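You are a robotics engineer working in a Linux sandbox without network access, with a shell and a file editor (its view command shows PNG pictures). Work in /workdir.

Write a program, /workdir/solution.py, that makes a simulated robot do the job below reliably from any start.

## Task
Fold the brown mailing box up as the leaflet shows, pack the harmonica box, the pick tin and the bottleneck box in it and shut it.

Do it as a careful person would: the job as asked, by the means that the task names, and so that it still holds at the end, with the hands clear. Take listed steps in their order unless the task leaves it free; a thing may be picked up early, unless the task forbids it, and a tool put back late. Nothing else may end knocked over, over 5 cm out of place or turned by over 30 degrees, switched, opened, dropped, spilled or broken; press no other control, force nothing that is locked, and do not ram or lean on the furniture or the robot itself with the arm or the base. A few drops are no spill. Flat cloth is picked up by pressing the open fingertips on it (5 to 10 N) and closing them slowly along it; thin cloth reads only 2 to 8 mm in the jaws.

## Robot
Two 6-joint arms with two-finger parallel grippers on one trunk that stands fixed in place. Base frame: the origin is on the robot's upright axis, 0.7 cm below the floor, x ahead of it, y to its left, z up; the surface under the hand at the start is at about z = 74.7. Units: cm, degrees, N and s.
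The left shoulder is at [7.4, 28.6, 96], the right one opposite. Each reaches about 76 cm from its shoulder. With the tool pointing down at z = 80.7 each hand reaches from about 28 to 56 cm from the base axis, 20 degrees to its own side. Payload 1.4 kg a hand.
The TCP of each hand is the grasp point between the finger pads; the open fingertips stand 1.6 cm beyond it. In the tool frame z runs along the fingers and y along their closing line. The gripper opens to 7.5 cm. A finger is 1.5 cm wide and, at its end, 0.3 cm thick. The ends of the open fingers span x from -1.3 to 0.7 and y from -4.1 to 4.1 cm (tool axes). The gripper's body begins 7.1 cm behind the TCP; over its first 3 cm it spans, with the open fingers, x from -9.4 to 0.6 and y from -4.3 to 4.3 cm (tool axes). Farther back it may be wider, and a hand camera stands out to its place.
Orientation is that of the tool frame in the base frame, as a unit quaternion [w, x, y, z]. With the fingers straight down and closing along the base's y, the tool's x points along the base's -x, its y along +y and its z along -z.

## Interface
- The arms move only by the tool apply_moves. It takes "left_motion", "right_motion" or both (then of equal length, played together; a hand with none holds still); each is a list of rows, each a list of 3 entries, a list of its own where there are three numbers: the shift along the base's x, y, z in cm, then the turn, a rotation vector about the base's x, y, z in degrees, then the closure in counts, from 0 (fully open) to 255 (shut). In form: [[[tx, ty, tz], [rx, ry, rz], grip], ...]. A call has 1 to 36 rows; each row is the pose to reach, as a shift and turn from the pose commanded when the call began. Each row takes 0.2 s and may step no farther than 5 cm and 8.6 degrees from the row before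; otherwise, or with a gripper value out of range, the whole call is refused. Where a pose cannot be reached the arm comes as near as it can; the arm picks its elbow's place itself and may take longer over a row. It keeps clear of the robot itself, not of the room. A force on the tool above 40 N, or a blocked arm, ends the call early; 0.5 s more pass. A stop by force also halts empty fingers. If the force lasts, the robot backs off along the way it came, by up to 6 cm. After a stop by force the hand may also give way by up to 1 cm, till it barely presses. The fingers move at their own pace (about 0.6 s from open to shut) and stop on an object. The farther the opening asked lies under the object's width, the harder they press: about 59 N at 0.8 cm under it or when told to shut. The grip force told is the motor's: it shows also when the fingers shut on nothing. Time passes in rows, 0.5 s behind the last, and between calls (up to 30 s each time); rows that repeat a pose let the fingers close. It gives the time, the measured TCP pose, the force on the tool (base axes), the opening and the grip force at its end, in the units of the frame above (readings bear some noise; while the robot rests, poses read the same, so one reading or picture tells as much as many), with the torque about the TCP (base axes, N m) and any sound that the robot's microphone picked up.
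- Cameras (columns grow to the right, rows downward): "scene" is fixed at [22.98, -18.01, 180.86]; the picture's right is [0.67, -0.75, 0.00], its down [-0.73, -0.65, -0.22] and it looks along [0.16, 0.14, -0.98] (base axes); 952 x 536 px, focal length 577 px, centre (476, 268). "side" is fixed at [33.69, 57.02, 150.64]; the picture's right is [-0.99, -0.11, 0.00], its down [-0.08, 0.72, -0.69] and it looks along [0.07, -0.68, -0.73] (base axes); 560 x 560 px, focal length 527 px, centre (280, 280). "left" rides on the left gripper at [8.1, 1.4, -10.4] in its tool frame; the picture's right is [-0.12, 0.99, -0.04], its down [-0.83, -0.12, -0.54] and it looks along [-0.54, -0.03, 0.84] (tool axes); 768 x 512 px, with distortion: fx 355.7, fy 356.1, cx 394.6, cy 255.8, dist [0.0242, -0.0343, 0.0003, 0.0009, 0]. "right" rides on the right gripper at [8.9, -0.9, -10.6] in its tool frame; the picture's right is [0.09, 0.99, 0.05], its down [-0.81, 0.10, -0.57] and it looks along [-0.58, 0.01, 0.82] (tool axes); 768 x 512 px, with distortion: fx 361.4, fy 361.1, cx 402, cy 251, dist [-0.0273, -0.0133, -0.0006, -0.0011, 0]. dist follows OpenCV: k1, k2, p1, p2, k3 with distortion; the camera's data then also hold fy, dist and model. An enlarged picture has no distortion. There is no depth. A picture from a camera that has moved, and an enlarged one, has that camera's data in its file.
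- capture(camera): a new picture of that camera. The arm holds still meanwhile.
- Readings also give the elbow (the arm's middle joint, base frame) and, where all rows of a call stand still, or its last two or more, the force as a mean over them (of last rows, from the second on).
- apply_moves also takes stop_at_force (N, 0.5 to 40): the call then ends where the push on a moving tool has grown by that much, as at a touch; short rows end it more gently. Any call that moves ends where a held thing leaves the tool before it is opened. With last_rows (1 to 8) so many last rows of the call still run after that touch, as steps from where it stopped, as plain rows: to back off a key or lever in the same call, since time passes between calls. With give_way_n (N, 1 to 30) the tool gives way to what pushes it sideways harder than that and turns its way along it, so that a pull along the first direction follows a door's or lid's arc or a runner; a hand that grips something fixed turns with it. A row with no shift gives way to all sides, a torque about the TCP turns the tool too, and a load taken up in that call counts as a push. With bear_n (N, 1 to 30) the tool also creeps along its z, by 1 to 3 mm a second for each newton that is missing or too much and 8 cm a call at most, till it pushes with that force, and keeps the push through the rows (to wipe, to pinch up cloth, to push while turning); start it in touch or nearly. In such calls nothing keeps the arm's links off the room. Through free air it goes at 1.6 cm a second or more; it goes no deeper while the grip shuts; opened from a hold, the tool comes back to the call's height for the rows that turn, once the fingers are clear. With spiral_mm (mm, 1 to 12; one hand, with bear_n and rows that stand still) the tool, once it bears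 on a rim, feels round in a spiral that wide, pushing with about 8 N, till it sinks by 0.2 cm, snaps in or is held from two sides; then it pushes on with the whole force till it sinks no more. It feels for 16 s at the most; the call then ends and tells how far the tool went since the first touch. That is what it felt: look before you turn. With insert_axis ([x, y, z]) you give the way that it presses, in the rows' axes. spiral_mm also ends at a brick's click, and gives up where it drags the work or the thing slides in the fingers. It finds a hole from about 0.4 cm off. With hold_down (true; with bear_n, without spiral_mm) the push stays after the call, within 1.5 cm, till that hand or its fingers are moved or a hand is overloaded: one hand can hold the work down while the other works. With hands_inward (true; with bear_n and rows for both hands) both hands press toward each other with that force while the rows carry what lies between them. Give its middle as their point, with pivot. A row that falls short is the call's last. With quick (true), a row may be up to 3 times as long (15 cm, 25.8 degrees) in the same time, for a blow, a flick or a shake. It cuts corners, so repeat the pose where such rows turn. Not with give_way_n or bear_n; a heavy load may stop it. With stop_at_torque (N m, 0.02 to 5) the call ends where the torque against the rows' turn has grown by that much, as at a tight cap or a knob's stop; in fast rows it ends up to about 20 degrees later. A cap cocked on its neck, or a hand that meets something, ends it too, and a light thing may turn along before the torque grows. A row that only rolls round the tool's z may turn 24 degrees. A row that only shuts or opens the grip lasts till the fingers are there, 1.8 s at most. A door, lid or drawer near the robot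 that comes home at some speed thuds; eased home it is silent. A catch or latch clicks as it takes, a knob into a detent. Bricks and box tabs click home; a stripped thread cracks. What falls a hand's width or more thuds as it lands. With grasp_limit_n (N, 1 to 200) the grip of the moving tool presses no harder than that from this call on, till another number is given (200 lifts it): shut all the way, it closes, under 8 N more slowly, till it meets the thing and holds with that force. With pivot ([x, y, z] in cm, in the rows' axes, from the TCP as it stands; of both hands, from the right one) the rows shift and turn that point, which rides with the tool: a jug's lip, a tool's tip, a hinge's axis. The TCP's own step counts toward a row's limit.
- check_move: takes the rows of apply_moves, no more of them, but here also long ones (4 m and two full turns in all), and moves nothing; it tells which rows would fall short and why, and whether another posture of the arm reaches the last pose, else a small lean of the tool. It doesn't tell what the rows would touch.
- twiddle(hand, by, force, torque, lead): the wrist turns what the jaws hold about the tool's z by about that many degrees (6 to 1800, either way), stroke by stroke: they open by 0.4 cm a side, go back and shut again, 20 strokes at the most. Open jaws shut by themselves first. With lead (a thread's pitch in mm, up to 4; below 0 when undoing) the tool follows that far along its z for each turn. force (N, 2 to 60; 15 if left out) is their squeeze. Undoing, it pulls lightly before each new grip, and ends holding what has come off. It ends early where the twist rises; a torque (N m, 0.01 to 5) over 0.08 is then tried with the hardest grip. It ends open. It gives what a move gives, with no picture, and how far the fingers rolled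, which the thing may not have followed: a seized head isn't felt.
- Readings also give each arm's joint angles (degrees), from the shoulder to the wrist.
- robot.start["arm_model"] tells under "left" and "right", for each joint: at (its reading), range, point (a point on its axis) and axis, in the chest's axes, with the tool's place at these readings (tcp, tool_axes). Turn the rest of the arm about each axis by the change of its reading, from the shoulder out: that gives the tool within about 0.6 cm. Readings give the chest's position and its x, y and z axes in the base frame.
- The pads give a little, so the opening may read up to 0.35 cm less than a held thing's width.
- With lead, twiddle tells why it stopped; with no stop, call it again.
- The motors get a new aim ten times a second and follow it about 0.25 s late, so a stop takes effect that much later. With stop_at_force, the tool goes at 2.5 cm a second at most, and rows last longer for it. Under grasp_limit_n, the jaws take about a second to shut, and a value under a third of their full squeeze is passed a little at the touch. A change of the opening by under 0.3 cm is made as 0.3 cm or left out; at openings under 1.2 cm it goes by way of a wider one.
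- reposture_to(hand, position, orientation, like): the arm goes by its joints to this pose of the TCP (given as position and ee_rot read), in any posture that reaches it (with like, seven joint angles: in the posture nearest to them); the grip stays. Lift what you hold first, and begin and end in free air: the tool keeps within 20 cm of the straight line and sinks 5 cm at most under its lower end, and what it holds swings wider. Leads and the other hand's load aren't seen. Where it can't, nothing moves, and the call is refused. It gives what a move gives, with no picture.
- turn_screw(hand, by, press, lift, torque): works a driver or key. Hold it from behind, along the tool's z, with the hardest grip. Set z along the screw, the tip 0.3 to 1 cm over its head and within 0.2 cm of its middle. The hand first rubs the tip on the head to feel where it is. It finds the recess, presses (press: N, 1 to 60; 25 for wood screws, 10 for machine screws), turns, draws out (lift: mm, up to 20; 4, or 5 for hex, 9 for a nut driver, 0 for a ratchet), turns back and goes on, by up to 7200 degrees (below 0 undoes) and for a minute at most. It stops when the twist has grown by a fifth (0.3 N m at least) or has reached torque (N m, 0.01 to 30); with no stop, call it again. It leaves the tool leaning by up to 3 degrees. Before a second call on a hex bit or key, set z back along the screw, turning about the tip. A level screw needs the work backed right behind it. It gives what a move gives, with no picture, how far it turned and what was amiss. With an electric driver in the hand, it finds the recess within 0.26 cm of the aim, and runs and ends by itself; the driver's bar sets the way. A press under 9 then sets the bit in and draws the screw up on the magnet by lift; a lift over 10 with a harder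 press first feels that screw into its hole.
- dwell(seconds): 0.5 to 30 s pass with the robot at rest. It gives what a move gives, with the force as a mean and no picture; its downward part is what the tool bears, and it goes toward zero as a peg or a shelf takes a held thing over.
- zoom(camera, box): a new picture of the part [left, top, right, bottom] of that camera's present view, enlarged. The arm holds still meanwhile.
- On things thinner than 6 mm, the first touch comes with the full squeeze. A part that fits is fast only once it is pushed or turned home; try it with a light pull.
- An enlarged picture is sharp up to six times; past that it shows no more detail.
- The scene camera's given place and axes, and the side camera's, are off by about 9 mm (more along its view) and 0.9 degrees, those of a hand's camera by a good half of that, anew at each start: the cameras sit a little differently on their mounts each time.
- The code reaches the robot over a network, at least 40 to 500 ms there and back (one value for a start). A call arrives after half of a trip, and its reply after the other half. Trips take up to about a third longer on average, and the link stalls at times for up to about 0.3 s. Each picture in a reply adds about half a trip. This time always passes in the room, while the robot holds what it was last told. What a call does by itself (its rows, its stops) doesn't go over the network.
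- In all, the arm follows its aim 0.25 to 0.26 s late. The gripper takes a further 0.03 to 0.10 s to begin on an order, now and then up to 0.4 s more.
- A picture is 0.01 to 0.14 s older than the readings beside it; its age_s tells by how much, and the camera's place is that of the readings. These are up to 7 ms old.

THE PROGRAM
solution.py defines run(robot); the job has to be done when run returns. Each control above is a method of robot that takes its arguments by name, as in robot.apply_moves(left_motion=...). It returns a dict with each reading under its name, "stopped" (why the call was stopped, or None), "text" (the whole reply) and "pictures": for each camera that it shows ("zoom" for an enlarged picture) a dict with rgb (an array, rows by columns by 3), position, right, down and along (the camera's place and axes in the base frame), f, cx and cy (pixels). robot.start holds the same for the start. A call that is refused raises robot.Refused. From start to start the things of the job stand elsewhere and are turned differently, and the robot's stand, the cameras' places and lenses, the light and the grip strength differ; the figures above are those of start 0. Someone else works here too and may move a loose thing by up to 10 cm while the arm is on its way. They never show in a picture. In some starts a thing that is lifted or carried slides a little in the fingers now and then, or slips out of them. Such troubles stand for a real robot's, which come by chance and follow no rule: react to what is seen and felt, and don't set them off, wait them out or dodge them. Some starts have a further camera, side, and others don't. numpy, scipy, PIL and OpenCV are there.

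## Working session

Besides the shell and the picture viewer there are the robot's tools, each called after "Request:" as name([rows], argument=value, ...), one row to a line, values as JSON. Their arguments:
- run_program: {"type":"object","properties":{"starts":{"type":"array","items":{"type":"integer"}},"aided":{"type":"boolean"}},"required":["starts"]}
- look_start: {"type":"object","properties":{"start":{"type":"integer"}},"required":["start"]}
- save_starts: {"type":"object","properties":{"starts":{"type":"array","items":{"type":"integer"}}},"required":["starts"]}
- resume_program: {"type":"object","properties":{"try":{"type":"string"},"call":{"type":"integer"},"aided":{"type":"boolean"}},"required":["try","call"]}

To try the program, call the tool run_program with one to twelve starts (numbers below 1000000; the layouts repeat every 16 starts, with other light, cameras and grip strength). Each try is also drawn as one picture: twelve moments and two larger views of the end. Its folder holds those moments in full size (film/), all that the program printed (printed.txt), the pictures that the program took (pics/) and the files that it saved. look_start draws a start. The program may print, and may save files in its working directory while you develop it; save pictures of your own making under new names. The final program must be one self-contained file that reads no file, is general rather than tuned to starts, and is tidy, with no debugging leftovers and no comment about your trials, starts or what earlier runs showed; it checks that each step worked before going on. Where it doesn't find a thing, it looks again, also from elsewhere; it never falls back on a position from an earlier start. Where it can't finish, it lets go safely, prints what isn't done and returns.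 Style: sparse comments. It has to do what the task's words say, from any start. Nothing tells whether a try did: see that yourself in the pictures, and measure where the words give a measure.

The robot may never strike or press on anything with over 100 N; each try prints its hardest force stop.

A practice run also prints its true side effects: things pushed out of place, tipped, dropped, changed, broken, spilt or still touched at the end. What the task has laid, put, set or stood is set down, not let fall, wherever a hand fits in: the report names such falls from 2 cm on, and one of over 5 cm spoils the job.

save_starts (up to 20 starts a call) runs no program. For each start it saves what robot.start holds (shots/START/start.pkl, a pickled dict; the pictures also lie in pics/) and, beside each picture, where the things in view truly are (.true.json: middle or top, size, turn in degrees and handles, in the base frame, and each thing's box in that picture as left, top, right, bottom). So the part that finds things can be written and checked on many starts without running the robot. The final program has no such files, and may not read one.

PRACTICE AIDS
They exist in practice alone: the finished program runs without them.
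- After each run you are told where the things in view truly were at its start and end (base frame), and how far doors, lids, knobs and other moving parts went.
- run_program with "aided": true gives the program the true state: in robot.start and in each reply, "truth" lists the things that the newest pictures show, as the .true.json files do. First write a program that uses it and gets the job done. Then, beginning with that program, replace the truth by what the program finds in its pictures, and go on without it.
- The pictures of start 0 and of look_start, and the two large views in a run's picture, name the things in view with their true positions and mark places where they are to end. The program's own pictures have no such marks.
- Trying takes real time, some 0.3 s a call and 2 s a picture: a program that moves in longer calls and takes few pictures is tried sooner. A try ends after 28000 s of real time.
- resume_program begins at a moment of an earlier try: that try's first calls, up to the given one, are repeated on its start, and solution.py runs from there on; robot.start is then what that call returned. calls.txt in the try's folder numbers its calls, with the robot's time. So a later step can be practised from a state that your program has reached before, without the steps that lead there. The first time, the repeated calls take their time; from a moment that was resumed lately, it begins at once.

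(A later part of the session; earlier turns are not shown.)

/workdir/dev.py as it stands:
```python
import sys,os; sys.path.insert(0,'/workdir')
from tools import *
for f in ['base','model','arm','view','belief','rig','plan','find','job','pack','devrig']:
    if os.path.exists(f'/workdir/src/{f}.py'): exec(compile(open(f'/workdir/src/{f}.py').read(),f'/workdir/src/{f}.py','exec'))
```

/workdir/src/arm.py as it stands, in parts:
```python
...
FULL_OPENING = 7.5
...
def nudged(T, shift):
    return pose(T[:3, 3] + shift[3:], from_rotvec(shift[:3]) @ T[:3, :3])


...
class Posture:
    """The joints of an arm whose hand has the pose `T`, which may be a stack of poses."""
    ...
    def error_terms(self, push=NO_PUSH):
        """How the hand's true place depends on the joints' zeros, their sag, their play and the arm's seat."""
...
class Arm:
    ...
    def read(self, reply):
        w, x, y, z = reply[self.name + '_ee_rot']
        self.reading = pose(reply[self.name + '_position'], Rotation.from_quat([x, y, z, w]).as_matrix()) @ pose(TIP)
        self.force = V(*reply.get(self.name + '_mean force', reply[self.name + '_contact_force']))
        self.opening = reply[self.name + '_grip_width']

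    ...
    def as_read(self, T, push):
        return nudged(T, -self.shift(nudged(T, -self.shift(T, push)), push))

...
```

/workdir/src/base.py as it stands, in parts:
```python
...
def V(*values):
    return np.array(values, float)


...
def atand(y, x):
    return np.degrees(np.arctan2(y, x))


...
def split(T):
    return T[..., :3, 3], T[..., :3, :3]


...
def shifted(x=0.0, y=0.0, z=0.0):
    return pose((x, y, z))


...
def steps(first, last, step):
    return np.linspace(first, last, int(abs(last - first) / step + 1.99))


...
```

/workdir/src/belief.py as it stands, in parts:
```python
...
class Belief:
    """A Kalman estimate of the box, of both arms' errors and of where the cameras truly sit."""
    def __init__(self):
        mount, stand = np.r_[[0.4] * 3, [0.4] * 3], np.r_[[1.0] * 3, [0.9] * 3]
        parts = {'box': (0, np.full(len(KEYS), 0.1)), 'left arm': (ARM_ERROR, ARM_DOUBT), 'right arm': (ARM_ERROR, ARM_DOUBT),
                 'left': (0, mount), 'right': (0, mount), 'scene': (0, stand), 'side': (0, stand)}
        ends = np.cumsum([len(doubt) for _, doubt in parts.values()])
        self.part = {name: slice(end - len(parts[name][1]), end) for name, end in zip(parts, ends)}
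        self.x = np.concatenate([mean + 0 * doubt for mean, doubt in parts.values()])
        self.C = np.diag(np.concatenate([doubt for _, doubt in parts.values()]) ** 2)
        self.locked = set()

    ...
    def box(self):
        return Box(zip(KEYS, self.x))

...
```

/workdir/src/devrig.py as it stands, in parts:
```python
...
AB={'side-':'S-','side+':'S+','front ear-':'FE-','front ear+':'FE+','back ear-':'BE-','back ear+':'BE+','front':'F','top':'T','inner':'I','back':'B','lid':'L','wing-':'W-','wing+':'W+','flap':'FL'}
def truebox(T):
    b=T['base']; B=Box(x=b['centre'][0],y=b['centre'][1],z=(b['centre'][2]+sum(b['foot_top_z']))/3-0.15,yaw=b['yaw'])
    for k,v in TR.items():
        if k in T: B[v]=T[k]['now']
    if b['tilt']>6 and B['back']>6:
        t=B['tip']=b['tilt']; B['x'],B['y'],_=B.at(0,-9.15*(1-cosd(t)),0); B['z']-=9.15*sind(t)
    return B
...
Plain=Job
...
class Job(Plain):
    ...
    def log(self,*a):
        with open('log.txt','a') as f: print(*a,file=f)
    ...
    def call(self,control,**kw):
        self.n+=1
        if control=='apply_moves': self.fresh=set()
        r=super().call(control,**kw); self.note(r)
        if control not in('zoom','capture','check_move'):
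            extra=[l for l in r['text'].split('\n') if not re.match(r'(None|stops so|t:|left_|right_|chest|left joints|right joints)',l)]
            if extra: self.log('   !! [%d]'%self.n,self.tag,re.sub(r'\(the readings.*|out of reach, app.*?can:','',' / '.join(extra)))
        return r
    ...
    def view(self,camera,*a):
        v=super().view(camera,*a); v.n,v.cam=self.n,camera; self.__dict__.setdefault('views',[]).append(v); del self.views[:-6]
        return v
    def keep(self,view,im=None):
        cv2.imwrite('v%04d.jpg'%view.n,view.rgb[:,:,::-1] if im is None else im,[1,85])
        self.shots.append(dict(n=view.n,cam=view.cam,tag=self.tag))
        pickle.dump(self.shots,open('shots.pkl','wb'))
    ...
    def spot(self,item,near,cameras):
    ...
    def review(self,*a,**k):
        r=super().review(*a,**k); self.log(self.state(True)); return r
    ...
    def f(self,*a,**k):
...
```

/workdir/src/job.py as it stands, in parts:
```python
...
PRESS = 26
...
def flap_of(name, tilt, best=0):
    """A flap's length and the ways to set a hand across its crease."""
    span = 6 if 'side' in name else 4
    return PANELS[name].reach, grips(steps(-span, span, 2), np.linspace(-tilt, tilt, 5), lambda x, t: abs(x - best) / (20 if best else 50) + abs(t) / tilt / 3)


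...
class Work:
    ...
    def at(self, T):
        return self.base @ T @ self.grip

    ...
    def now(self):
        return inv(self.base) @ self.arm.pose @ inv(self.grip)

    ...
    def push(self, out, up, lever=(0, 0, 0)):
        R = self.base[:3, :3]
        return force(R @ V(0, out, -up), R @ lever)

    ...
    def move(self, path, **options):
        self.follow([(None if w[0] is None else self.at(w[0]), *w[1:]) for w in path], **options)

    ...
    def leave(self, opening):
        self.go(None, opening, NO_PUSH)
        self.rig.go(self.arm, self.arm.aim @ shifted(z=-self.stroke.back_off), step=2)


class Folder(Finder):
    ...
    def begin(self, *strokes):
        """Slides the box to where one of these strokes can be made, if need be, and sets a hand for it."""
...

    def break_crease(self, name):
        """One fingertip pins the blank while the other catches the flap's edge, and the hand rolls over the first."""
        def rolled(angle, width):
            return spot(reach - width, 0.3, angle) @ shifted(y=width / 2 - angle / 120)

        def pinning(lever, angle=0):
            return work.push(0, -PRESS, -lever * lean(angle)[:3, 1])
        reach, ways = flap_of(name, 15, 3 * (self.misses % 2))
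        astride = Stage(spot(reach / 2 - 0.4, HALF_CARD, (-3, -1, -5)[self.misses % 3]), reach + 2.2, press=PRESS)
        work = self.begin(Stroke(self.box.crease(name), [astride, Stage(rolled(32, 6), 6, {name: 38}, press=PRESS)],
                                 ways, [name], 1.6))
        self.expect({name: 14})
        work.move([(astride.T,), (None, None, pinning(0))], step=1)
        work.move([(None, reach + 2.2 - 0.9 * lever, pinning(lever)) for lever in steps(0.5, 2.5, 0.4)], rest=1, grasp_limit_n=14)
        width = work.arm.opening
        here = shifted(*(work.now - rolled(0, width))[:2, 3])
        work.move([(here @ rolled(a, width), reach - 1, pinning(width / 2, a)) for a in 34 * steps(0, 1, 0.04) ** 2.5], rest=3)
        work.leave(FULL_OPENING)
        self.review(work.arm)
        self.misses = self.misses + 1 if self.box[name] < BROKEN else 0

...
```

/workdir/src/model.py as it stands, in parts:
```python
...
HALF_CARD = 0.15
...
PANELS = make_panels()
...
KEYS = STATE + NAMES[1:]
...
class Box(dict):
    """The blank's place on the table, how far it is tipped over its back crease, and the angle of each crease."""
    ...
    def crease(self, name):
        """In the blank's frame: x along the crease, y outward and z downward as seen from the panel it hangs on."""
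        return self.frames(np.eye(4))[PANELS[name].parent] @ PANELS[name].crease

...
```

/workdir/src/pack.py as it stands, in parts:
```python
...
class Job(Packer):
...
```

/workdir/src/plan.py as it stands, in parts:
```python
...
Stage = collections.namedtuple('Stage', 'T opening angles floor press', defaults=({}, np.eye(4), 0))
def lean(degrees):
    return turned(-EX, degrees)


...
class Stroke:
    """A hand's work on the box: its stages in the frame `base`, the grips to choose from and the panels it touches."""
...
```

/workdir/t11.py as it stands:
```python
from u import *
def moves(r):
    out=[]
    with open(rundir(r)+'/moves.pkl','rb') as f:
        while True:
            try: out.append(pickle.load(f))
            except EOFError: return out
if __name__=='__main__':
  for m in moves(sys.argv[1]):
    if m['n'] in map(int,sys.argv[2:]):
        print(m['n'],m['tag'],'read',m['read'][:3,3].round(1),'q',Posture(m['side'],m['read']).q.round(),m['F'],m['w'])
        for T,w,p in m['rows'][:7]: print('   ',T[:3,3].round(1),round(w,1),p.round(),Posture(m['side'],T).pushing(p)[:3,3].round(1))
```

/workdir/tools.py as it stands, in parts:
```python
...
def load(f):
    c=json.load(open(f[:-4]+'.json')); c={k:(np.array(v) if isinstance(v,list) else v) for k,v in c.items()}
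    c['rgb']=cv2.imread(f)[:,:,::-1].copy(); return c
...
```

View /workdir/tmp/v.png

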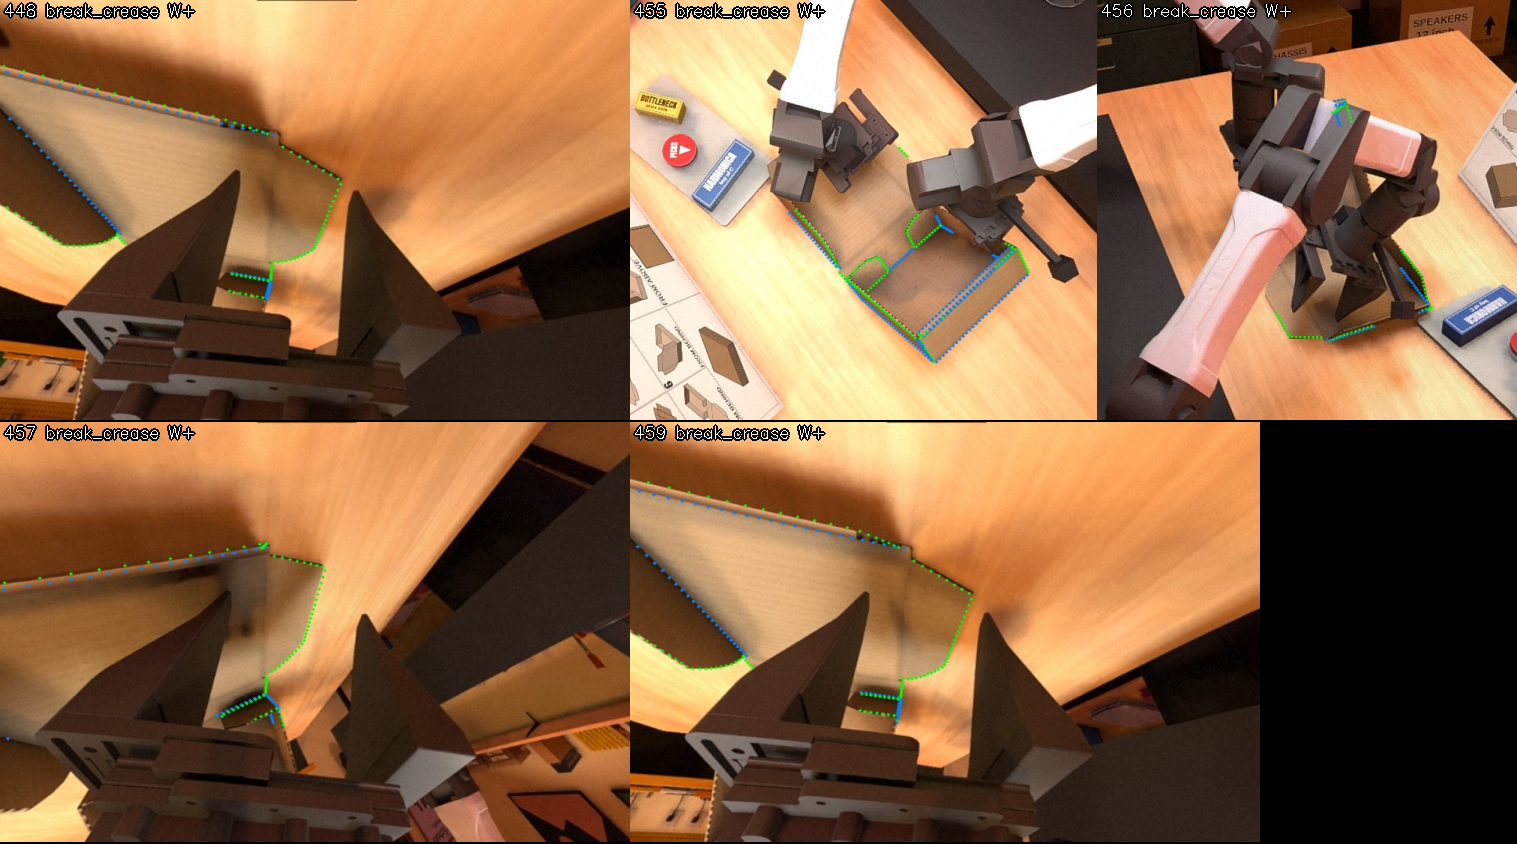

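```bash
cd /workdir && cat > t12.py <<'E'
from t11 import *
import re
rows=[]
for D in sorted(sum([glob.glob('/workdir/runs/%s_*'%r) for r in sys.argv[1].split(',')],[])):
    r=D.split('/')[-1]
    M=[]
    with open(D+'/moves.pkl','rb') as f:
        while True:
            try: M.append(pickle.load(f))
            except EOFError: break
    fs=sorted(int(f[-8:-4]) for f in glob.glob(D+'/f*.pkl'))
    for i,m in enumerate(M[:-2]):
        if m['tag'].startswith('break_crease') and len(M[i+1]['rows'])>8 and norm(m['rows'][0][2][:3])>20 and norm(M[i+1]['rows'][-1][2][:3])>20 and norm(M[i-1]['rows'][0][2][:3])<20:
            name={v:k for k,v in AB.items()}[m['tag'].split()[1]]
            nx=[n for n in fs if n>m['n']]
            if not nx: continue
            d=pickle.load(open(D+'/f%04d.pkl'%nx[0],'rb')); b=Belief(); x=d['before'][0]; box=Box(zip(KEYS,x)); err=x[b.part['left arm' if m['side']>0 else 'right arm']]
            base=box.T@box.crease(name); reach=PANELS[name].reach
            def rel(m):
                T=inv(base)@nudged(m['read'],Posture(m['side'],m['read']).error_terms(m['rows'][-1][2])@err); s=np.sign(T[1,1]); y=T[:3,1]*s
                return T,s,y,T[:3,3]-y*m['w']/2,T[:3,3]+y*m['w']/2
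            T,s,y,pin,out=rel(m); T0,_,y0,pin0,out0=rel(M[i-1]); T2,_,y2,pin2,out2=rel(M[i+1])
            q=Posture(m['side'],m['read']).q
            rows.append((r.replace('_start','-'),m['n'],AB[name],'LR'[m['side']<0],truebox(d['truth'])[name],s,atand(T[0,2],T[2,2])*s,atand(y[0],y[1]),(out0-pin0)[2],(out-pin)[2],out[2]-out0[2],m['w'],pin[1],out[1]-reach,(V(*m['F'])@base[:3,:3])[1],M[i+1]['w'],q[4],q[5]))
pickle.dump(rows,open('tmp/bc.pkl','wb'))
names='flip tilt yaw dz0 dz sunk w pin out Fy w2 q5 q6'.split()
A=np.array([r[5:] for r in rows]); hit=np.array([r[4]>7 for r in rows]); kind=np.array([r[2][0]+r[3] for r in rows])
print('       ',' '.join('%11s'%n for n in names))
for k in sorted(set(kind)):
    for h in (True,False):
        S=A[(kind==k)&(hit==h)]
        if len(S): print(k,'hit ' if h else 'miss',len(S),' '.join('%6.2f±%4.2f'%(a,b) if abs(a)+b<8 else '%6.0f±%4.0f'%(a,b) for a,b in zip(S.mean(0),S.std(0))))
E
./py t12.py 083,084,085
```

```text
               flip        tilt         yaw         dz0          dz        sunk           w         pin         out          Fy          w2          q5          q6
FL hit  2   1.00±0.00   0.18±0.49  -0.04±0.18   0.29±0.01   0.25±0.01   0.00±0.02   5.52±0.03  -0.77±0.01   0.47±0.04   0.87±0.58   4.41±0.12  -0.06±2.11   3.07±2.42
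FR hit  22  -1.00±0.00   1.17±3.40   0.01±0.21   0.31±0.08   0.28±0.07  -0.02±0.02   5.63±0.20  -1.02±0.19   0.33±0.24  -0.73±1.07   4.19±0.26  -3.04±3.14      8±  12
FR miss 15  -1.00±0.00  -3.10±3.13   0.59±0.64   0.18±0.55   0.05±0.39   0.04±0.07   4.56±0.58  -0.92±0.87  -0.65±0.72  -0.71±1.73   3.24±0.10   0.96±5.04      6±   3
SL hit  55   0.35±0.94   0.66±5.90   0.01±0.31   0.33±0.10   0.25±0.03  -0.02±0.06   6.11±0.28  -0.66±0.31   0.34±0.20  -0.61±1.97   4.48±0.46   1.26±4.68     22±  65
SL miss 5   1.00±0.00      8±   2   0.76±0.24   0.35±0.05   0.24±0.03  -0.02±0.02   6.24±0.07  -0.69±0.16   0.43±0.15  -0.87±1.77   4.09±0.09     -2±   7     34±  53
SR hit  11   0.27±0.96     -4±   5   0.07±0.11   0.27±0.04   0.25±0.04  -0.00±0.06   6.28±0.08  -0.77±0.16   0.40±0.17   0.05±1.39   4.46±0.34  -1.77±4.81    -23±  16
SR miss 1   1.00±0.00   0.07±0.00  -0.15±0.00   0.25±0.00   0.24±0.00   0.06±0.00   6.42±0.00  -0.78±0.00   0.52±0.00  -1.30±0.00   4.17±0.00   3.47±0.00    -14±   0
WL hit  5  -0.60±0.80  -1.93±3.27   0.08±0.17   0.32±0.09   0.25±0.03  -0.02±0.04   5.19±0.15  -0.57±0.17   0.36±0.15   0.00±1.77   3.93±0.02  -1.01±4.63    -59±  76
WL miss 5  -0.60±0.80     -5±   4  -0.05±0.09   0.40±0.09   0.26±0.02   0.00±0.01   5.39±0.38  -0.16±0.63   0.98±0.38  -1.39±1.24   3.22±0.14   0.22±3.03      7±  83
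WR hit  35   0.14±0.99     -1±   9   0.05±0.54   0.33±0.10   0.24±0.03  -0.01±0.07   5.29±0.46  -0.74±0.54   0.30±0.19  -1.01±1.73   4.01±0.37  -1.96±5.21     -5±  78
WR miss 67   0.52±0.85     -6±   6   0.24±0.42   0.29±0.13   0.21±0.05   0.00±0.06   5.21±0.58  -0.45±0.65   0.51±0.36  -1.57±2.05   3.24±0.09     -6±   6    -21±  67
```

```bash
cd /workdir && cat > tmp/a.py <<'E'
import pickle
rows=pickle.load(open('tmp/bc.pkl','rb'))
print('run n name arm res flip tilt yaw dz0 dz sunk w pin out Fy w2 q5 q6')
for r in rows:
    if r[2][0]=='W' and r[0] in('085-8','085-2','084-2','085-1','084-8','085-13','085-0','085-11'): print('%s %d %s %s %2.0f | %+d %3.0f %4.1f | %.2f %.2f %5.2f | %.1f %4.1f %4.1f | %2.0f %.1f %3.0f %4.0f'%r)
E
python3 tmp/a.py
```

```text
run n name arm res flip tilt yaw dz0 dz sunk w pin out Fy w2 q5 q6
084-2 349 W+ R  1 | +1 -12  0.6 | 0.09 0.16  0.12 | 4.3  0.2  0.3 | -6 3.3 -11  -71
084-2 364 W+ R  1 | +1 -13  0.6 | 0.01 0.09  0.01 | 4.3 -0.2 -0.2 | -5 3.3 -15  -73
084-2 375 W+ R  2 | +1 -13 -0.1 | 0.31 0.20  0.00 | 4.3  0.8  0.9 | -2 3.2 -14  -71
084-2 386 W+ R  2 | +1 -13  0.4 | 0.17 0.16  0.03 | 4.5 -0.0  0.2 | -2 3.1 -14  -71
084-2 397 W+ R  1 | +1 -12  0.8 | 0.01 0.07  0.03 | 4.2 -0.1 -0.1 | -5 3.2 -14  -72
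084-2 408 W+ R  2 | +1 -14 -0.5 | 0.35 0.18  0.03 | 4.2  0.9  0.8 | -5 3.3 -15  -70
084-2 420 W+ R  1 | +1 -13 -0.1 | 0.17 0.15  0.06 | 4.4  0.2  0.3 | -0 3.1 -15  -70
084-2 432 W+ R  0 | +1 -13  0.9 | 0.08 0.12  0.14 | 5.2 -0.7  0.2 | -2 3.2 -15  -71
084-2 444 W+ R  0 | +1  -7 -0.1 | 0.46 0.18  0.02 | 4.4  0.8  0.9 | -4 3.2  -9  -66
084-2 456 W+ R  2 | +1 -14 -0.4 | 0.24 0.13  0.12 | 4.5  0.1  0.3 |  1 3.3 -17  -71
084-8 337 W- R  0 | -1  -6 -0.1 | 0.36 0.27  0.02 | 5.3 -1.0  0.1 | -5 3.3  -7  -76
084-8 349 W- R  0 | +1  -1 -0.1 | 0.24 0.22 -0.10 | 6.2 -1.9  0.1 | -0 3.3   1  105
084-8 360 W- R 14 | +1  -1  0.5 | 0.57 0.25 -0.08 | 4.4  0.1  0.3 | -2 3.9   0  104
084-8 473 W+ R  0 | +1  -5  0.1 | 0.23 0.20 -0.01 | 5.1 -0.5  0.3 | -3 3.2  -2  -40
084-8 484 W+ R  0 | +1  -7  0.5 | 0.22 0.16  0.04 | 5.5 -1.1  0.1 |  2 3.1  -4  -40
084-8 495 W+ R  4 | +1  -1  0.2 | 0.38 0.23  0.03 | 4.7  0.1  0.6 |  0 3.4   1  -37
084-8 521 W+ R 18 | +1  -0  0.3 | 0.24 0.23 -0.01 | 5.4 -0.6  0.5 | -3 3.9   1  -37
085-0 317 W- R 12 | -1  -0 -0.3 | 0.31 0.25  0.00 | 5.4 -0.9  0.2 | -1 3.3  -0  -64
085-0 370 W+ R 18 | +1  -0  0.4 | 0.28 0.26  0.05 | 5.6 -1.0  0.4 | -2 4.2   2  -44
085-1 366 W- R  0 | -1  -0 -0.4 | 0.29 0.26 -0.00 | 5.3 -0.9  0.2 | -4 3.2  -0  -51
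085-1 377 W- R  0 | -1  -1 -0.0 | 0.23 0.24  0.02 | 5.9 -1.7  0.0 |  0 3.2  -0  -51
085-1 389 W- R 13 | -1   0 -0.3 | 0.52 0.24 -0.02 | 4.3  0.2  0.2 |  1 4.0  -0  -51
085-11 316 W- R 10 | -1   0 -0.3 | 0.30 0.26 -0.00 | 5.6 -1.1  0.2 | -1 3.2  -5  -61
085-11 368 W+ R 18 | -1  -2  0.2 | 0.30 0.24  0.13 | 5.4 -0.8  0.3 |  1 4.0  -2   80
085-13 290 W- R  0 | +1  -0 -0.1 | 0.33 0.27  0.03 | 5.7 -1.1  0.4 | -4 3.1   1   95
085-13 300 W- R  5 | +1  -0 -0.2 | 0.16 0.18 -0.07 | 5.8 -1.5  0.1 |  1 3.1   0   97
085-13 310 W- R 14 | +1  -0  0.2 | 0.53 0.25  0.04 | 4.7  0.3  0.7 | -4 3.9   1   94
085-13 356 W+ R 20 | +1  -0 -0.0 | 0.28 0.26  0.00 | 5.5 -0.9  0.3 | -1 4.5  -0  -87
085-2 313 W+ R  1 | +1 -14 -0.2 | 0.35 0.22 -0.05 | 4.4 -0.3 -0.1 | -4 3.4 -15  -67
085-2 325 W+ R  0 | +1 -14  1.0 | 0.20 0.20  0.04 | 5.5 -1.3 -0.1 | -2 3.2 -16  -68
085-2 337 W+ R  0 | +1  -7 -0.1 | 0.51 0.22  0.01 | 4.4  0.3  0.5 | -1 3.3  -9  -62
085-2 349 W+ R  1 | +1 -14 -0.2 | 0.31 0.23  0.09 | 4.7 -0.3  0.1 | -1 3.4 -16  -66
085-2 363 W+ R  0 | +1 -13  1.1 | 0.18 0.19  0.10 | 5.5 -1.3 -0.0 | -0 3.4 -16  -68
085-2 374 W+ R  1 | +1  -7 -0.1 | 0.44 0.23 -0.02 | 4.4  0.4  0.5 | -1 3.1  -9  -62
085-2 386 W+ R 15 | +1  -7 -0.0 | 0.27 0.22 -0.03 | 4.9 -0.6  0.0 | -0 3.9  -9  -62
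085-2 438 W- R 15 | +1  -1  0.4 | 0.40 0.24 -0.12 | 5.1 -0.7  0.2 |  0 3.9  -3   93
085-8 326 W- R  0 | -1   0 -0.4 | 0.35 0.30 -0.03 | 5.5 -1.1  0.1 | -1 3.2  -1  -73
085-8 337 W- R  0 | -1  -0  0.2 | 0.21 0.21 -0.09 | 6.0 -1.7  0.0 |  3 3.4  -1  -73
085-8 349 W- R 14 | -1   0 -0.1 | 0.53 0.28 -0.03 | 4.6  0.1  0.4 |  1 4.0  -1  -73
085-8 451 W+ R  0 | +1 -14  0.0 | 0.22 0.16  0.03 | 5.0 -0.4  0.3 | -1 3.2  -9  -46
085-8 463 W+ R  2 | +1 -14  0.9 | 0.15 0.15  0.05 | 5.6 -1.1  0.3 |  0 3.1  -9  -47
085-8 474 W+ R  0 | +1  -7 -0.1 | 0.39 0.18  0.02 | 4.7  0.3  0.7 | -0 3.2  -4  -43
085-8 486 W+ R  0 | +1  -7  0.3 | 0.20 0.18  0.00 | 5.4 -0.5  0.7 | -0 3.2  -4  -43
085-8 498 W+ R  2 | +1 -14  0.5 | 0.10 0.15  0.10 | 5.6 -1.0  0.3 | -1 3.2  -9  -45
085-8 509 W+ R  1 | +1  -7 -0.2 | 0.33 0.17 -0.01 | 4.6  0.2  0.5 | -1 3.1  -3  -42
085-8 520 W+ R  1 | +1  -7  0.3 | 0.20 0.19 -0.03 | 5.4 -0.4  0.7 | -4 3.3  -4  -42
085-8 531 W+ R  0 | +1  -6  0.6 | 0.18 0.15  0.04 | 5.7 -1.2  0.3 | -2 3.1  -4  -42
085-8 542 W+ R  1 | +1  -7 -0.1 | 0.33 0.17 -0.01 | 4.7  0.3  0.8 | -1 3.1  -4  -41
085-8 553 W+ R  0 | +1  -7  0.2 | 0.21 0.17  0.01 | 5.3 -0.5  0.5 | -2 3.2  -4  -41
085-8 564 W+ R  0 | +1  -6  0.5 | 0.17 0.16  0.00 | 5.6 -1.1  0.3 | -0 3.1  -3  -41
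085-8 575 W+ R  0 | +1  -8  0.2 | 0.41 0.18 -0.02 | 4.9  0.2  0.9 | -2 3.4  -4  -40
085-8 586 W+ R  1 | +1  -7  0.1 | 0.18 0.18  0.01 | 5.4 -0.7  0.5 | -3 3.4  -3  -40
```

```bash
cd /workdir && cat > tmp/a.py <<'E'
import pickle, numpy as np
rows=pickle.load(open('tmp/bc.pkl','rb'))
P=[-9,-1.3,-1.0,-0.8,-0.6,-0.3,0.1,9]; T=[-20,-10,-4,4,10,20]
for kind in 'SFW':
    print(kind,'pin>',*['%8s'%p for p in P[:-1]])
    for a,b in zip(T,T[1:]):
        cells=[[r[4] for r in rows if r[2][0]==kind and a<=r[5]*r[6]<b and p<=r[12]<q] for p,q in zip(P,P[1:])]
        if any(cells): print('tilt%+3d'%((a+b)/2),*['%8s'%('%d/%d'%(sum(x>7 for x in c),len(c)) if c else '') for c in cells])
for r in rows:
    if r[4]<=7 and r[2][0]!='W' or r[2][0]=='W' and r[4]<7 and r[5]*r[6]>-4 and r[0][2]!='5': print('%s %d %s %s %2.0f | %+d %3.0f %4.1f | %.2f %.2f %5.2f | %.1f %4.1f %4.1f | %2.0f %.1f'%r[:-2])
E
python3 tmp/a.py
```

```text
S pin>       -9     -1.3     -1.0     -0.8     -0.6     -0.3      0.1
tilt-15                                 2/2                           
tilt -7                        2/2      2/2      1/1      1/1         
tilt +0                        7/7    17/18    12/12      2/2      1/1
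tilt +7      2/2               1/1      5/8      3/4      1/1         
tilt+15      1/1      1/1      3/4      1/1      1/1                  
F pin>       -9     -1.3     -1.0     -0.8     -0.6     -0.3      0.1
tilt-15                                 1/1                           
tilt -7               1/1      2/2                                    
tilt +0      2/3    10/12      5/5      3/4                        0/2
tilt +7      0/4      0/3                        0/1      0/1         
W pin>       -9     -1.3     -1.0     -0.8     -0.6     -0.3      0.1
tilt-15               0/3      0/2      0/1      0/2      0/5      2/6
tilt -7      1/1      0/4      2/2      1/3      1/5               0/7
tilt +0      1/5      2/5    10/14      7/9      3/4      0/1     4/11
tilt +7      1/1      0/1      2/5      0/4      1/3      0/3      0/3
tilt+15      1/1                                                      
083-10 300 FL R  0 | -1   2 -0.6 | -1.13 -0.84  0.25 | 5.0  0.1  0.8 | -1 3.1
083-10 337 W- R  1 | +1   0  0.1 | 0.34 0.27  0.01 | 5.3 -0.7  0.4 | -2 3.2
083-10 349 W- R  1 | +1   6  0.4 | 0.41 0.28  0.06 | 5.3 -0.5  0.6 |  0 3.3
083-10 360 W- R  0 | +1  -0  0.3 | 0.52 0.25 -0.12 | 4.5  0.4  0.7 | -0 3.3
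083-10 371 W- R  0 | +1  -1  0.6 | 0.60 0.39 -0.00 | 5.0  0.1  0.9 | -6 3.3
083-10 382 W- R  2 | +1   6  0.0 | 0.31 0.24 -0.04 | 5.6 -0.7  0.7 |  2 3.2
083-10 393 W- R  2 | +1  -0  0.2 | 0.43 0.24 -0.02 | 4.8  0.2  0.8 | -4 3.1
083-10 404 W- R  0 | +1  -0  0.4 | 0.56 0.26 -0.10 | 4.6  0.4  0.8 |  1 3.1
083-10 415 W- R  0 | +1  -0  0.5 | 0.65 0.30 -0.02 | 4.5  0.5  0.7 |  0 3.3
083-10 426 W- R  0 | +1  -0  0.0 | 0.31 0.25  0.07 | 5.4 -0.6  0.5 |  2 3.1
083-10 437 W- R  0 | +1  -0  0.1 | 0.44 0.26 -0.11 | 5.2 -0.1  0.8 | -6 3.3
083-12 291 W+ L  2 | -1  -1 -0.1 | 0.39 0.31  0.00 | 5.4 -0.8  0.3 |  0 3.1
083-13 303 FL R  0 | -1  -6  0.9 | 0.44 0.09  0.01 | 3.5 -0.2 -1.0 |  1 3.1
083-13 314 FL R  0 | -1  -6  1.0 | 0.44 0.21 -0.02 | 5.2 -1.6 -0.7 | -1 3.2
083-13 325 FL R  0 | -1  -6  1.0 | 0.53 0.24 -0.01 | 4.8 -1.2 -0.6 |  0 3.1
083-13 336 FL R  0 | -1  -6  1.4 | 0.63 0.40 -0.00 | 5.4 -1.8 -0.7 |  0 3.4
083-13 347 FL R  0 | -1  -6  1.0 | 0.37 0.15 -0.01 | 5.1 -1.8 -0.9 |  1 3.3
083-13 358 FL R  0 | -1  -6  1.2 | 0.46 0.07 -0.00 | 3.5 -0.4 -1.1 |  2 3.2
083-13 369 FL R  0 | -1  -5  0.8 | 0.54 0.33  0.01 | 5.4 -1.8 -0.7 | -1 3.3
083-13 380 FL R  0 | -1  -6  1.2 | 0.60 0.32 -0.02 | 4.8 -1.3 -0.7 | -1 3.1
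083-13 391 FL R  0 | -1  -6  1.1 | 0.37 0.07  0.00 | 4.2 -1.1 -1.1 |  1 3.4
083-3 45 S- L  0 | +1   7  0.4 | 0.32 0.26 -0.02 | 6.4 -0.8  0.5 | -0 4.1
083-3 57 S- L  0 | +1   7  1.1 | 0.44 0.29 -0.00 | 6.2 -0.4  0.7 | -4 4.0
083-3 358 W- R  1 | -1   0  0.2 | 0.29 0.25 -0.02 | 6.1 -1.2  0.7 | -1 3.3
083-3 369 W- R  1 | -1  -6  0.8 | 0.26 0.23  0.02 | 5.6 -0.6  0.7 |  1 3.3
083-3 380 W- R  1 | -1  -6  1.0 | 0.32 0.22  0.00 | 5.3 -0.1  0.9 | -2 3.2
083-3 392 W- R  1 | -1  -6  1.1 | 0.41 0.23 -0.06 | 5.5 -0.0  1.2 | -0 3.2
083-3 403 W- R  1 | -1  -7  0.4 | 0.24 0.19 -0.08 | 6.2 -0.9  1.0 | -3 3.4
083-3 414 W- R  1 | -1  -6  0.6 | 0.25 0.21 -0.07 | 6.3 -0.8  1.2 | -1 3.3
083-3 426 W- R  1 | -1  -6  1.2 | 0.39 0.24 -0.08 | 5.2  0.1  1.1 | -2 3.2
083-3 436 W- R  0 | -1  -6  0.9 | 0.44 0.24 -0.01 | 5.1  0.2  1.1 | -3 3.3
083-3 447 W- R  0 | -1  -7  0.6 | 0.23 0.20 -0.06 | 6.3 -1.0  1.0 | -0 3.2
083-3 458 W- R  0 | -1  -6  0.9 | 0.27 0.21 -0.02 | 5.9 -0.5  1.1 | -2 3.2
083-5 326 W- L  0 | -1  -8  0.0 | 0.26 0.24  0.02 | 6.0 -0.8  1.0 | -3 3.4
083-5 336 W- L  0 | -1  -8 -0.1 | 0.34 0.24  0.00 | 5.5 -0.2  1.0 | -1 3.1
083-5 346 W- L  1 | -1  -8  0.1 | 0.47 0.27 -0.01 | 5.2  0.2  1.1 | -2 3.2
083-5 357 W- L  0 | +1   0 -0.1 | 0.53 0.26 -0.00 | 4.8  0.9  1.5 | -1 3.4
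083-9 316 W+ R  1 | +1  -1 -0.3 | 0.26 0.28  0.08 | 6.1 -0.9  0.9 | -3 3.3
083-9 326 W+ R  1 | +1  -1  0.1 | 0.35 0.26 -0.00 | 5.6 -0.4  0.9 |  0 3.3
084-10 321 FL R  0 | -1   2 -0.6 | -1.18 -0.99  0.12 | 4.2  1.6  1.4 |  1 3.1
084-11 302 FL R  1 | -1  -0  0.1 | 0.17 0.17  0.07 | 4.3 -0.8 -0.8 | -3 3.4
084-11 313 FL R  1 | -1  -0  0.0 | 0.08 0.17  0.12 | 4.3 -1.4 -1.3 | -3 3.4
084-2 301 FL R  1 | -1   1  0.3 | 0.24 0.26  0.06 | 4.3 -1.0 -1.0 | -3 3.3
084-2 312 FL R  1 | -1   0  0.2 | 0.09 0.15  0.03 | 4.3 -1.3 -1.2 | -3 3.4
084-3 45 S- L  0 | +1   7  0.8 | 0.34 0.22 -0.05 | 6.2 -0.8  0.3 |  0 4.2
084-6 327 W- R  0 | +1   6  0.1 | 0.31 0.21 -0.11 | 5.5 -0.8  0.5 | -4 3.1
084-8 337 W- R  0 | -1  -6 -0.1 | 0.36 0.27  0.02 | 5.3 -1.0  0.1 | -5 3.3
084-8 349 W- R  0 | +1  -1 -0.1 | 0.24 0.22 -0.10 | 6.2 -1.9  0.1 | -0 3.3
084-8 495 W+ R  4 | +1  -1  0.2 | 0.38 0.23  0.03 | 4.7  0.1  0.6 |  0 3.4
085-0 80 S+ L  6 | +1  13  0.6 | 0.28 0.22 -0.00 | 6.3 -0.8  0.3 | -0 4.2
085-1 109 S+ R  7 | +1   0 -0.1 | 0.25 0.24  0.06 | 6.4 -0.8  0.5 | -1 4.2
085-3 44 S- L  0 | +1   7  1.0 | 0.37 0.22 -0.03 | 6.2 -0.7  0.3 |  0 4.0
```

```bash
cd /workdir && cat mk.py; ls -t exp | head -5; cat exp/$(ls -t exp | head -1) | head -30; sed -n '1,75p' src/model.py | grep -n -A22 'PANELS = '
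```

```text
import sys,glob,os,re,py_compile
args=sys.argv[1:]; mark=None
if '-m' in args:
    i=args.index('-m'); mark=args[i+1]; del args[i:i+2]
final='final' in args
s=''.join(open(f'/workdir/src/{p}.py').read() for p in ['base','model','arm','view','belief','rig','plan','find','job','pack']+['devrig']*(not final))
if mark:
    runs,name=mark.split(':'); ds=[sorted(glob.glob(f'/workdir/runs/{run}*'))[0] for run in runs.split(',')]
    s+='SAVED=%r\nSTAGE=%r\n'%([open(f'{d}/mark_{name}.txt').read() for d in ds],name)
    for d in ds: print(d,re.search(r'MARK %s (\d+)'%name,open(d+'/log.txt').read()).group(0))
for a in args*(not final): s+=open(a).read() if os.path.exists(a) else a+'\n'
open('/workdir/solution.py','w').write(s); py_compile.compile('/workdir/solution.py',doraise=True)
e21.py
common.py
e20.py
e19.py
e18.py
def raise_flap(g,n,lean,angle=0):
    g.tag=n; A=lambda: g.box[n]
    for _ in range(2):
        if A()<7: g.break_crease(n)
    if A()<7: raise Trouble('no break')
    if A()<38: g.stand_up(n,lean)
    if angle: g.overbend(n,angle)
def job(g):
    H=lambda: g.left.holding or g.right.holding
    home=lambda: pose((39,6,g.box['z']),rot(EZ,178))
    order=[None,'boot','sides','ears','rocked','rolled','back','tipped','wings','upright','shut']; at=order.index(STAGE)
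    def due(name): return at<order.index(name)<=order.index(UNTIL)
    if due('sides'):
      raise_flap(g,'side+',110); g.tag='carry'; g.carry(g.box.but(dict(x=39,y=6,yaw=178)))
      raise_flap(g,'side+',125,145); raise_flap(g,'side-',125,145); g.mark('sides')
    if due('ears'):
      for n,a in (('front ear+',130),('front ear-',130),('back ear+',150),('back ear-',150)): g.tag=n; g.fold_ear(n,a)
      g.mark('ears')
    if due('rocked'): g.tag='rock'; g.lift_front(); g.mark('rocked')
    if due('rolled'): g.verbose=True; g.tag='roll'; g.roll_front(); g.verbose=False; g.mark('rolled')
    if due('back'): g.tag='rock'; g.lift_back(g.take_for_lid()); g.tag='back'; g.raise_back(); g.verbose=False; g.mark('back')
    if due('tipped'): g.tag='tip'; g.lay_lid(H(),48); g.carry(g.box.but(dict(x=40,y=6,yaw=182))); g.mark('tipped')
    if due('wings'):
      raise_flap(g,'flap',106); raise_flap(g,'wing-',125,160); raise_flap(g,'wing+',125,160); g.mark('wings')
    if due('upright'): g.tag='untip'; g.lay_lid(H(),0); g.release(H(),{}); g.mark('upright')
    if due('shut'): g.verbose=True; g.tag='shut'; g.shut(); g.call('dwell',seconds=30); g.snap('c','side',30,(0,3,5)); g.mark('shut')
57:PANELS = make_panels()
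58-NAMES = list(PANELS)
59-KEYS = STATE + NAMES[1:]
60-
61-
62-def lineage(name):
63-    return [] if name == 'floor' else [name] + lineage(PANELS[name].parent)
64-
65-
66-def make_edge_samples(spacing=0.6):
67-    """Points on the panels' borders: panel, place, outward direction, and the crease they lie on (0: a cut edge)."""
68-    rows = []
69-    slots = [np.array([(a, -8.71), (a, -8.22), (a + 3.66, -8.22), (a + 3.66, -8.71)]) for a in (-6.6, 2.94)]
70-    for i, panel in enumerate(PANELS.values()):
71-        joined = [p for p in PANELS.values() if p.parent and panel.name in (p.name, p.parent)]
72-        for poly in [panel.outline] + (slots if i == 0 else []):
73-            for a, b in zip(poly, np.roll(poly, -1, 0)):
74-                length = np.linalg.norm(b - a)
75-                if length < 0.6:
```

```bash
cd /workdir && cat > at.py <<'E'
"""at.py RUN N [RUN N ...] -> tmp/at.py: restores belief and arms as they were after call N"""
from t11 import *
import base64, zlib
S=[]
for r,n in zip(sys.argv[1::2],map(int,sys.argv[2::2])):
    D='/workdir/runs/'+r
    f=[f for f in sorted(glob.glob(D+'/f*.pkl')) if int(f[-8:-4])>n][0]; d=pickle.load(open(f,'rb'))
    M=[m for m in moves(r) if m['n']<=n]
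    t=float(open(D+'/calls.txt').read().split('\n')[n-1].split()[1])
    S.append((t,n,d['before'],{s:[(m['sent'],m['rows'][-1]) for m in M if m['side']==s][-1] for s in(1,-1)}))
open('/workdir/tmp/at.py','w').write('''
_init=Job.__init__
def _i(g,robot):
    _init(g,robot); t,g.n,(x,C),A=min(pickle.loads(zlib.decompress(base64.b64decode(%r))),key=lambda s:abs(s[0]-robot.start['t']))
    g.belief.x[:],g.belief.C=x,C; g.call('dwell',seconds=0.5)
    for a in g.arms: a.sent,(T,a.wanted_opening,a.push)=A[a.side]; a.wanted=a.as_read(T,a.push) if a.push.any() else a.sent
Job.__init__=_i
'''%base64.b64encode(zlib.compress(pickle.dumps(S))).decode())
E
sed -i "s|def rundir(r): return .*|def rundir(r): return f'/workdir/runs/{r}' if os.path.isdir(f'/workdir/runs/{r}') else sorted(glob.glob(f'/workdir/runs/{r}*'))[0]|; 1a import os" u.py
./py at.py 085_start8 446
cat > exp/e22.py <<'E'
def trial(self,name,squeeze=14,tilts=15,lean0=-3,stops=(3,6),lever_end=2.5,inward=0,press=26):
    def rolled(angle, width):
        return spot(reach - width, 0.3, angle) @ shifted(y=width / 2 - angle / 120)
    def pinning(lever, angle=0):
        return work.push(-inward, -press, -lever * lean(angle)[:3, 1])
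    def shot(t):
        self.tag='%s %s'%(tag,t); edge=(work.base@V(work.now[0,3],reach-0.7,-0.3,1))[:3]
        self.keep(self.view(work.arm.name,edge,5)); T=work.now
        self.log(self.tag,'true %.1f'%truebox(self.truth)[name],'w%.2f'%work.arm.opening,'pin',(T@V(0,-work.arm.opening/2,0,1))[1:3].round(2),'out',((T@V(0,work.arm.opening/2,0,1))[1:3]-[reach,0]).round(2))
    tag='N%d'%squeeze
    reach, ways = flap_of(name, tilts)
    astride = Stage(spot(reach / 2 - 0.4, HALF_CARD, lean0), reach + 2.2, press=PRESS)
    work = self.begin(Stroke(self.box.crease(name), [astride, Stage(rolled(32, 6), 6, {name: 38}, press=PRESS)], ways, [name], 1.6))
    self.log('tilt',atand(work.grip[0,2],work.grip[2,2]))
    work.move([(astride.T,), (None, None, pinning(0))], step=1); shot('down')
    work.move([(None, reach + 2.2 - 0.9 * lever, pinning(lever)) for lever in steps(0.5, lever_end, 0.4)], rest=1, grasp_limit_n=squeeze); shot('stall')
    width = work.arm.opening
    here = shifted(*(work.now - rolled(0, width))[:2, 3])
    for a in stops:
        work.move([(here @ rolled(a, width), reach - 1, pinning(width / 2, a))]); shot('a%d'%a)
    work.leave(FULL_OPENING)
    self.review(work.arm)
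def fw(g):
    trial(g,'wing+',14,stops=(0,4))
    trial(g,'wing+',24,stops=(0,4))
Plain.fold_wings=fw
E
python3 mk.py -m 085_start8:fold_back "UNTIL='fold_wings'" tmp/at.py exp/e22.py
```

```text
/workdir/runs/085_start8 MARK fold_back 290
```

Request:
resume_program(try="085_start8", call=446, aided=true)

```text
start 8: the program ran to its end; ended at 1010 s after 51 calls; force stops 0; side effects: none; picture: runs/086_start8/film.png
truly, at the start (base frame, cm): brown mailing box middle [30.0, 8.8, 73.8], turned 169.0 degrees; harmonica box middle [55.1, -11.5, 75.9], turned -164.0 degrees; brown mailing box inside top [30.0, 8.6, 73.9], turned 169.0 degrees; pick tin middle [58.2, -19.2, 75.6], turned -130.0 degrees; bottleneck box middle [56.3, -27.4, 76.2], turned 127.0 degrees; brown mailing box left lid wing middle [35.6, -16.0, 73.8], turned to 0.0 degrees (shut 90.0, open 0.0); brown mailing box lid middle [25.7, -13.7, 73.8], turned to 0.0 degrees (shut 90.0, open 0.0); brown mailing box lid flap middle [23.6, -24.2, 73.8], turned to 0.0 degrees (shut 90.0, open 0.0); brown mailing box left back ear middle [38.8, -4.8, 73.8], turned to 0.0 degrees (shut 90.0, open 0.0); brown mailing box right side middle [19.0, 10.9, 73.8], turned to 0.0 degrees (shut 90.0, open 0.0); brown mailing box back wall middle [27.8, -2.7, 73.8], turned to -0.0 degrees (shut 90.0, open 0.0); brown mailing box front wall middle [32.2, 20.3, 73.8], turned to -0.0 degrees (shut 90.0, open 0.0); brown mailing box right back ear middle [16.8, -0.5, 73.8], turned to 0.0 degrees (shut 90.0, open 0.0); brown mailing box right lid wing middle [15.6, -12.1, 73.8], turned to 0.0 degrees (shut 90.0, open 0.0); brown mailing box left side middle [41.0, 6.7, 73.8], turned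 to 0.0 degrees (shut 90.0, open 0.0); brown mailing box right front ear middle [21.2, 22.5, 73.8], turned to -0.0 degrees (shut 90.0, open 0.0)
truly, at the end (base frame, cm): brown mailing box middle [41.2, 25.5, 73.8], turned -178.0 degrees; harmonica box middle [55.1, -11.5, 75.9], turned -164.0 degrees; brown mailing box inside top [41.2, 25.3, 73.9], turned -178.0 degrees; pick tin middle [58.2, -19.2, 75.6], turned -130.0 degrees; bottleneck box middle [56.3, -27.4, 76.2], turned 127.0 degrees; teal band t-shirt middle [27.1, -55.1, 76.8], its own corners (two of the hem, then the upper outer ends) [[19.2, -55.4, 73.8], [26.4, -54.7, 73.8], [31.8, -65.1, 73.8], [21.8, -47.3, 73.8]], the middle of its top edge [35.4, -57.5, 74.1], 20% lying open; brown mailing box wall top middle [40.8, 34.3, 79.0], turned to 80.2 degrees (shut 90.0, open 0.0); brown mailing box front wall middle [40.8, 34.7, 76.4], turned to 89.5 degrees (shut 90.0, open 0.0); brown mailing box inner wall middle [40.9, 33.9, 76.5], turned to 98.9 degrees (shut 90.0, open 0.0); brown mailing box right side middle [32.5, 25.1, 76.4], turned to 88.8 degrees (shut 90.0, open 0.0); brown mailing box left front ear middle [46.6, 34.5, 76.4], turned to 89.6 degrees (shut 90.0, open 0.0); folded teal t-shirt middle [53.7, -55.6, 76.6]; folded teal t-shirt middle [53.0, -55.2, 74.6]
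truly, parts that move: brown mailing box left lid wing turns from 90 (shut) to 0 (open) degrees: 0 at the start, 0 to 161.3 on the way, 96.8 at the end; brown mailing box lid turns from 90 (shut) to 0 (open) degrees: 0 at the start, -1 to 10.5 on the way, -0.1 at the end; brown mailing box lid flap turns from 90 (shut) to 0 (open) degrees: 0 at the start, 0 to 106.2 on the way, 55.2 at the end; brown mailing box left back ear turns from 90 (shut) to 0 (open) degrees: 0 at the start, -13.4 to 151.9 on the way, 89.3 at the end; brown mailing box right side turns from 90 (shut) to 0 (open) degrees: 0 at the start, 0 to 135.3 on the way, 88.8 at the end; brown mailing box back wall turns from 90 (shut) to 0 (open) degrees: -0 at the start, -2.4 to 54.1 on the way, 33.8 at the end; brown mailing box front wall turns from 90 (shut) to 0 (open) degrees: -0 at the start, -0 to 94 on the way, 89.5 at the end; brown mailing box right back ear turns from 90 (shut) to 0 (open) degrees: 0 at the start, -1.9 to 150.9 on the way, 88.8 at the end
```

```bash
cd /workdir && ./lg 086 150; python3 tools.py -r 086 -t N -c 5 -H 330
```

```text
runs/086_start8
cameras scene side
tilt -14.999999999999998
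N14 down true 0.4 w6.45 pin [-1.14 -0.23] out [ 1.06 -0.  ]
N14 stall true 0.4 w4.90 pin [-0.29  0.17] out [0.35 0.3 ]
N14 a0 true 1.4 w4.84 pin [-0.43 -0.17] out [ 0.16 -0.08]
N14 a4 true 0.5 w3.44 pin [-0.34 -0.27] out [-1.15 -0.38]
[468] N14 a4: box 41.2 25.8 -178 tilt47 ERR(-2.0 +0.6 +0.3 +1) B=47 FL=55
tilt -14.999999999999998
N24 down true 0.5 w6.51 pin [-1.08 -0.23] out [ 1.17 -0.02]
N24 stall true 0.7 w4.40 pin [ 0.08 -0.07] out [0.23 0.06]
N24 a0 true 3.0 w4.09 pin [ 0.33 -0.17] out [ 0.17 -0.14]
N24 a4 true 6.7 w3.75 pin [ 0.6  -0.18] out [ 0.09 -0.43]
[488] N24 a4: ERR(-2.0 +0.6 +0.3 +1) FL=55(50)
/workdir/runs/086_start8 15
```

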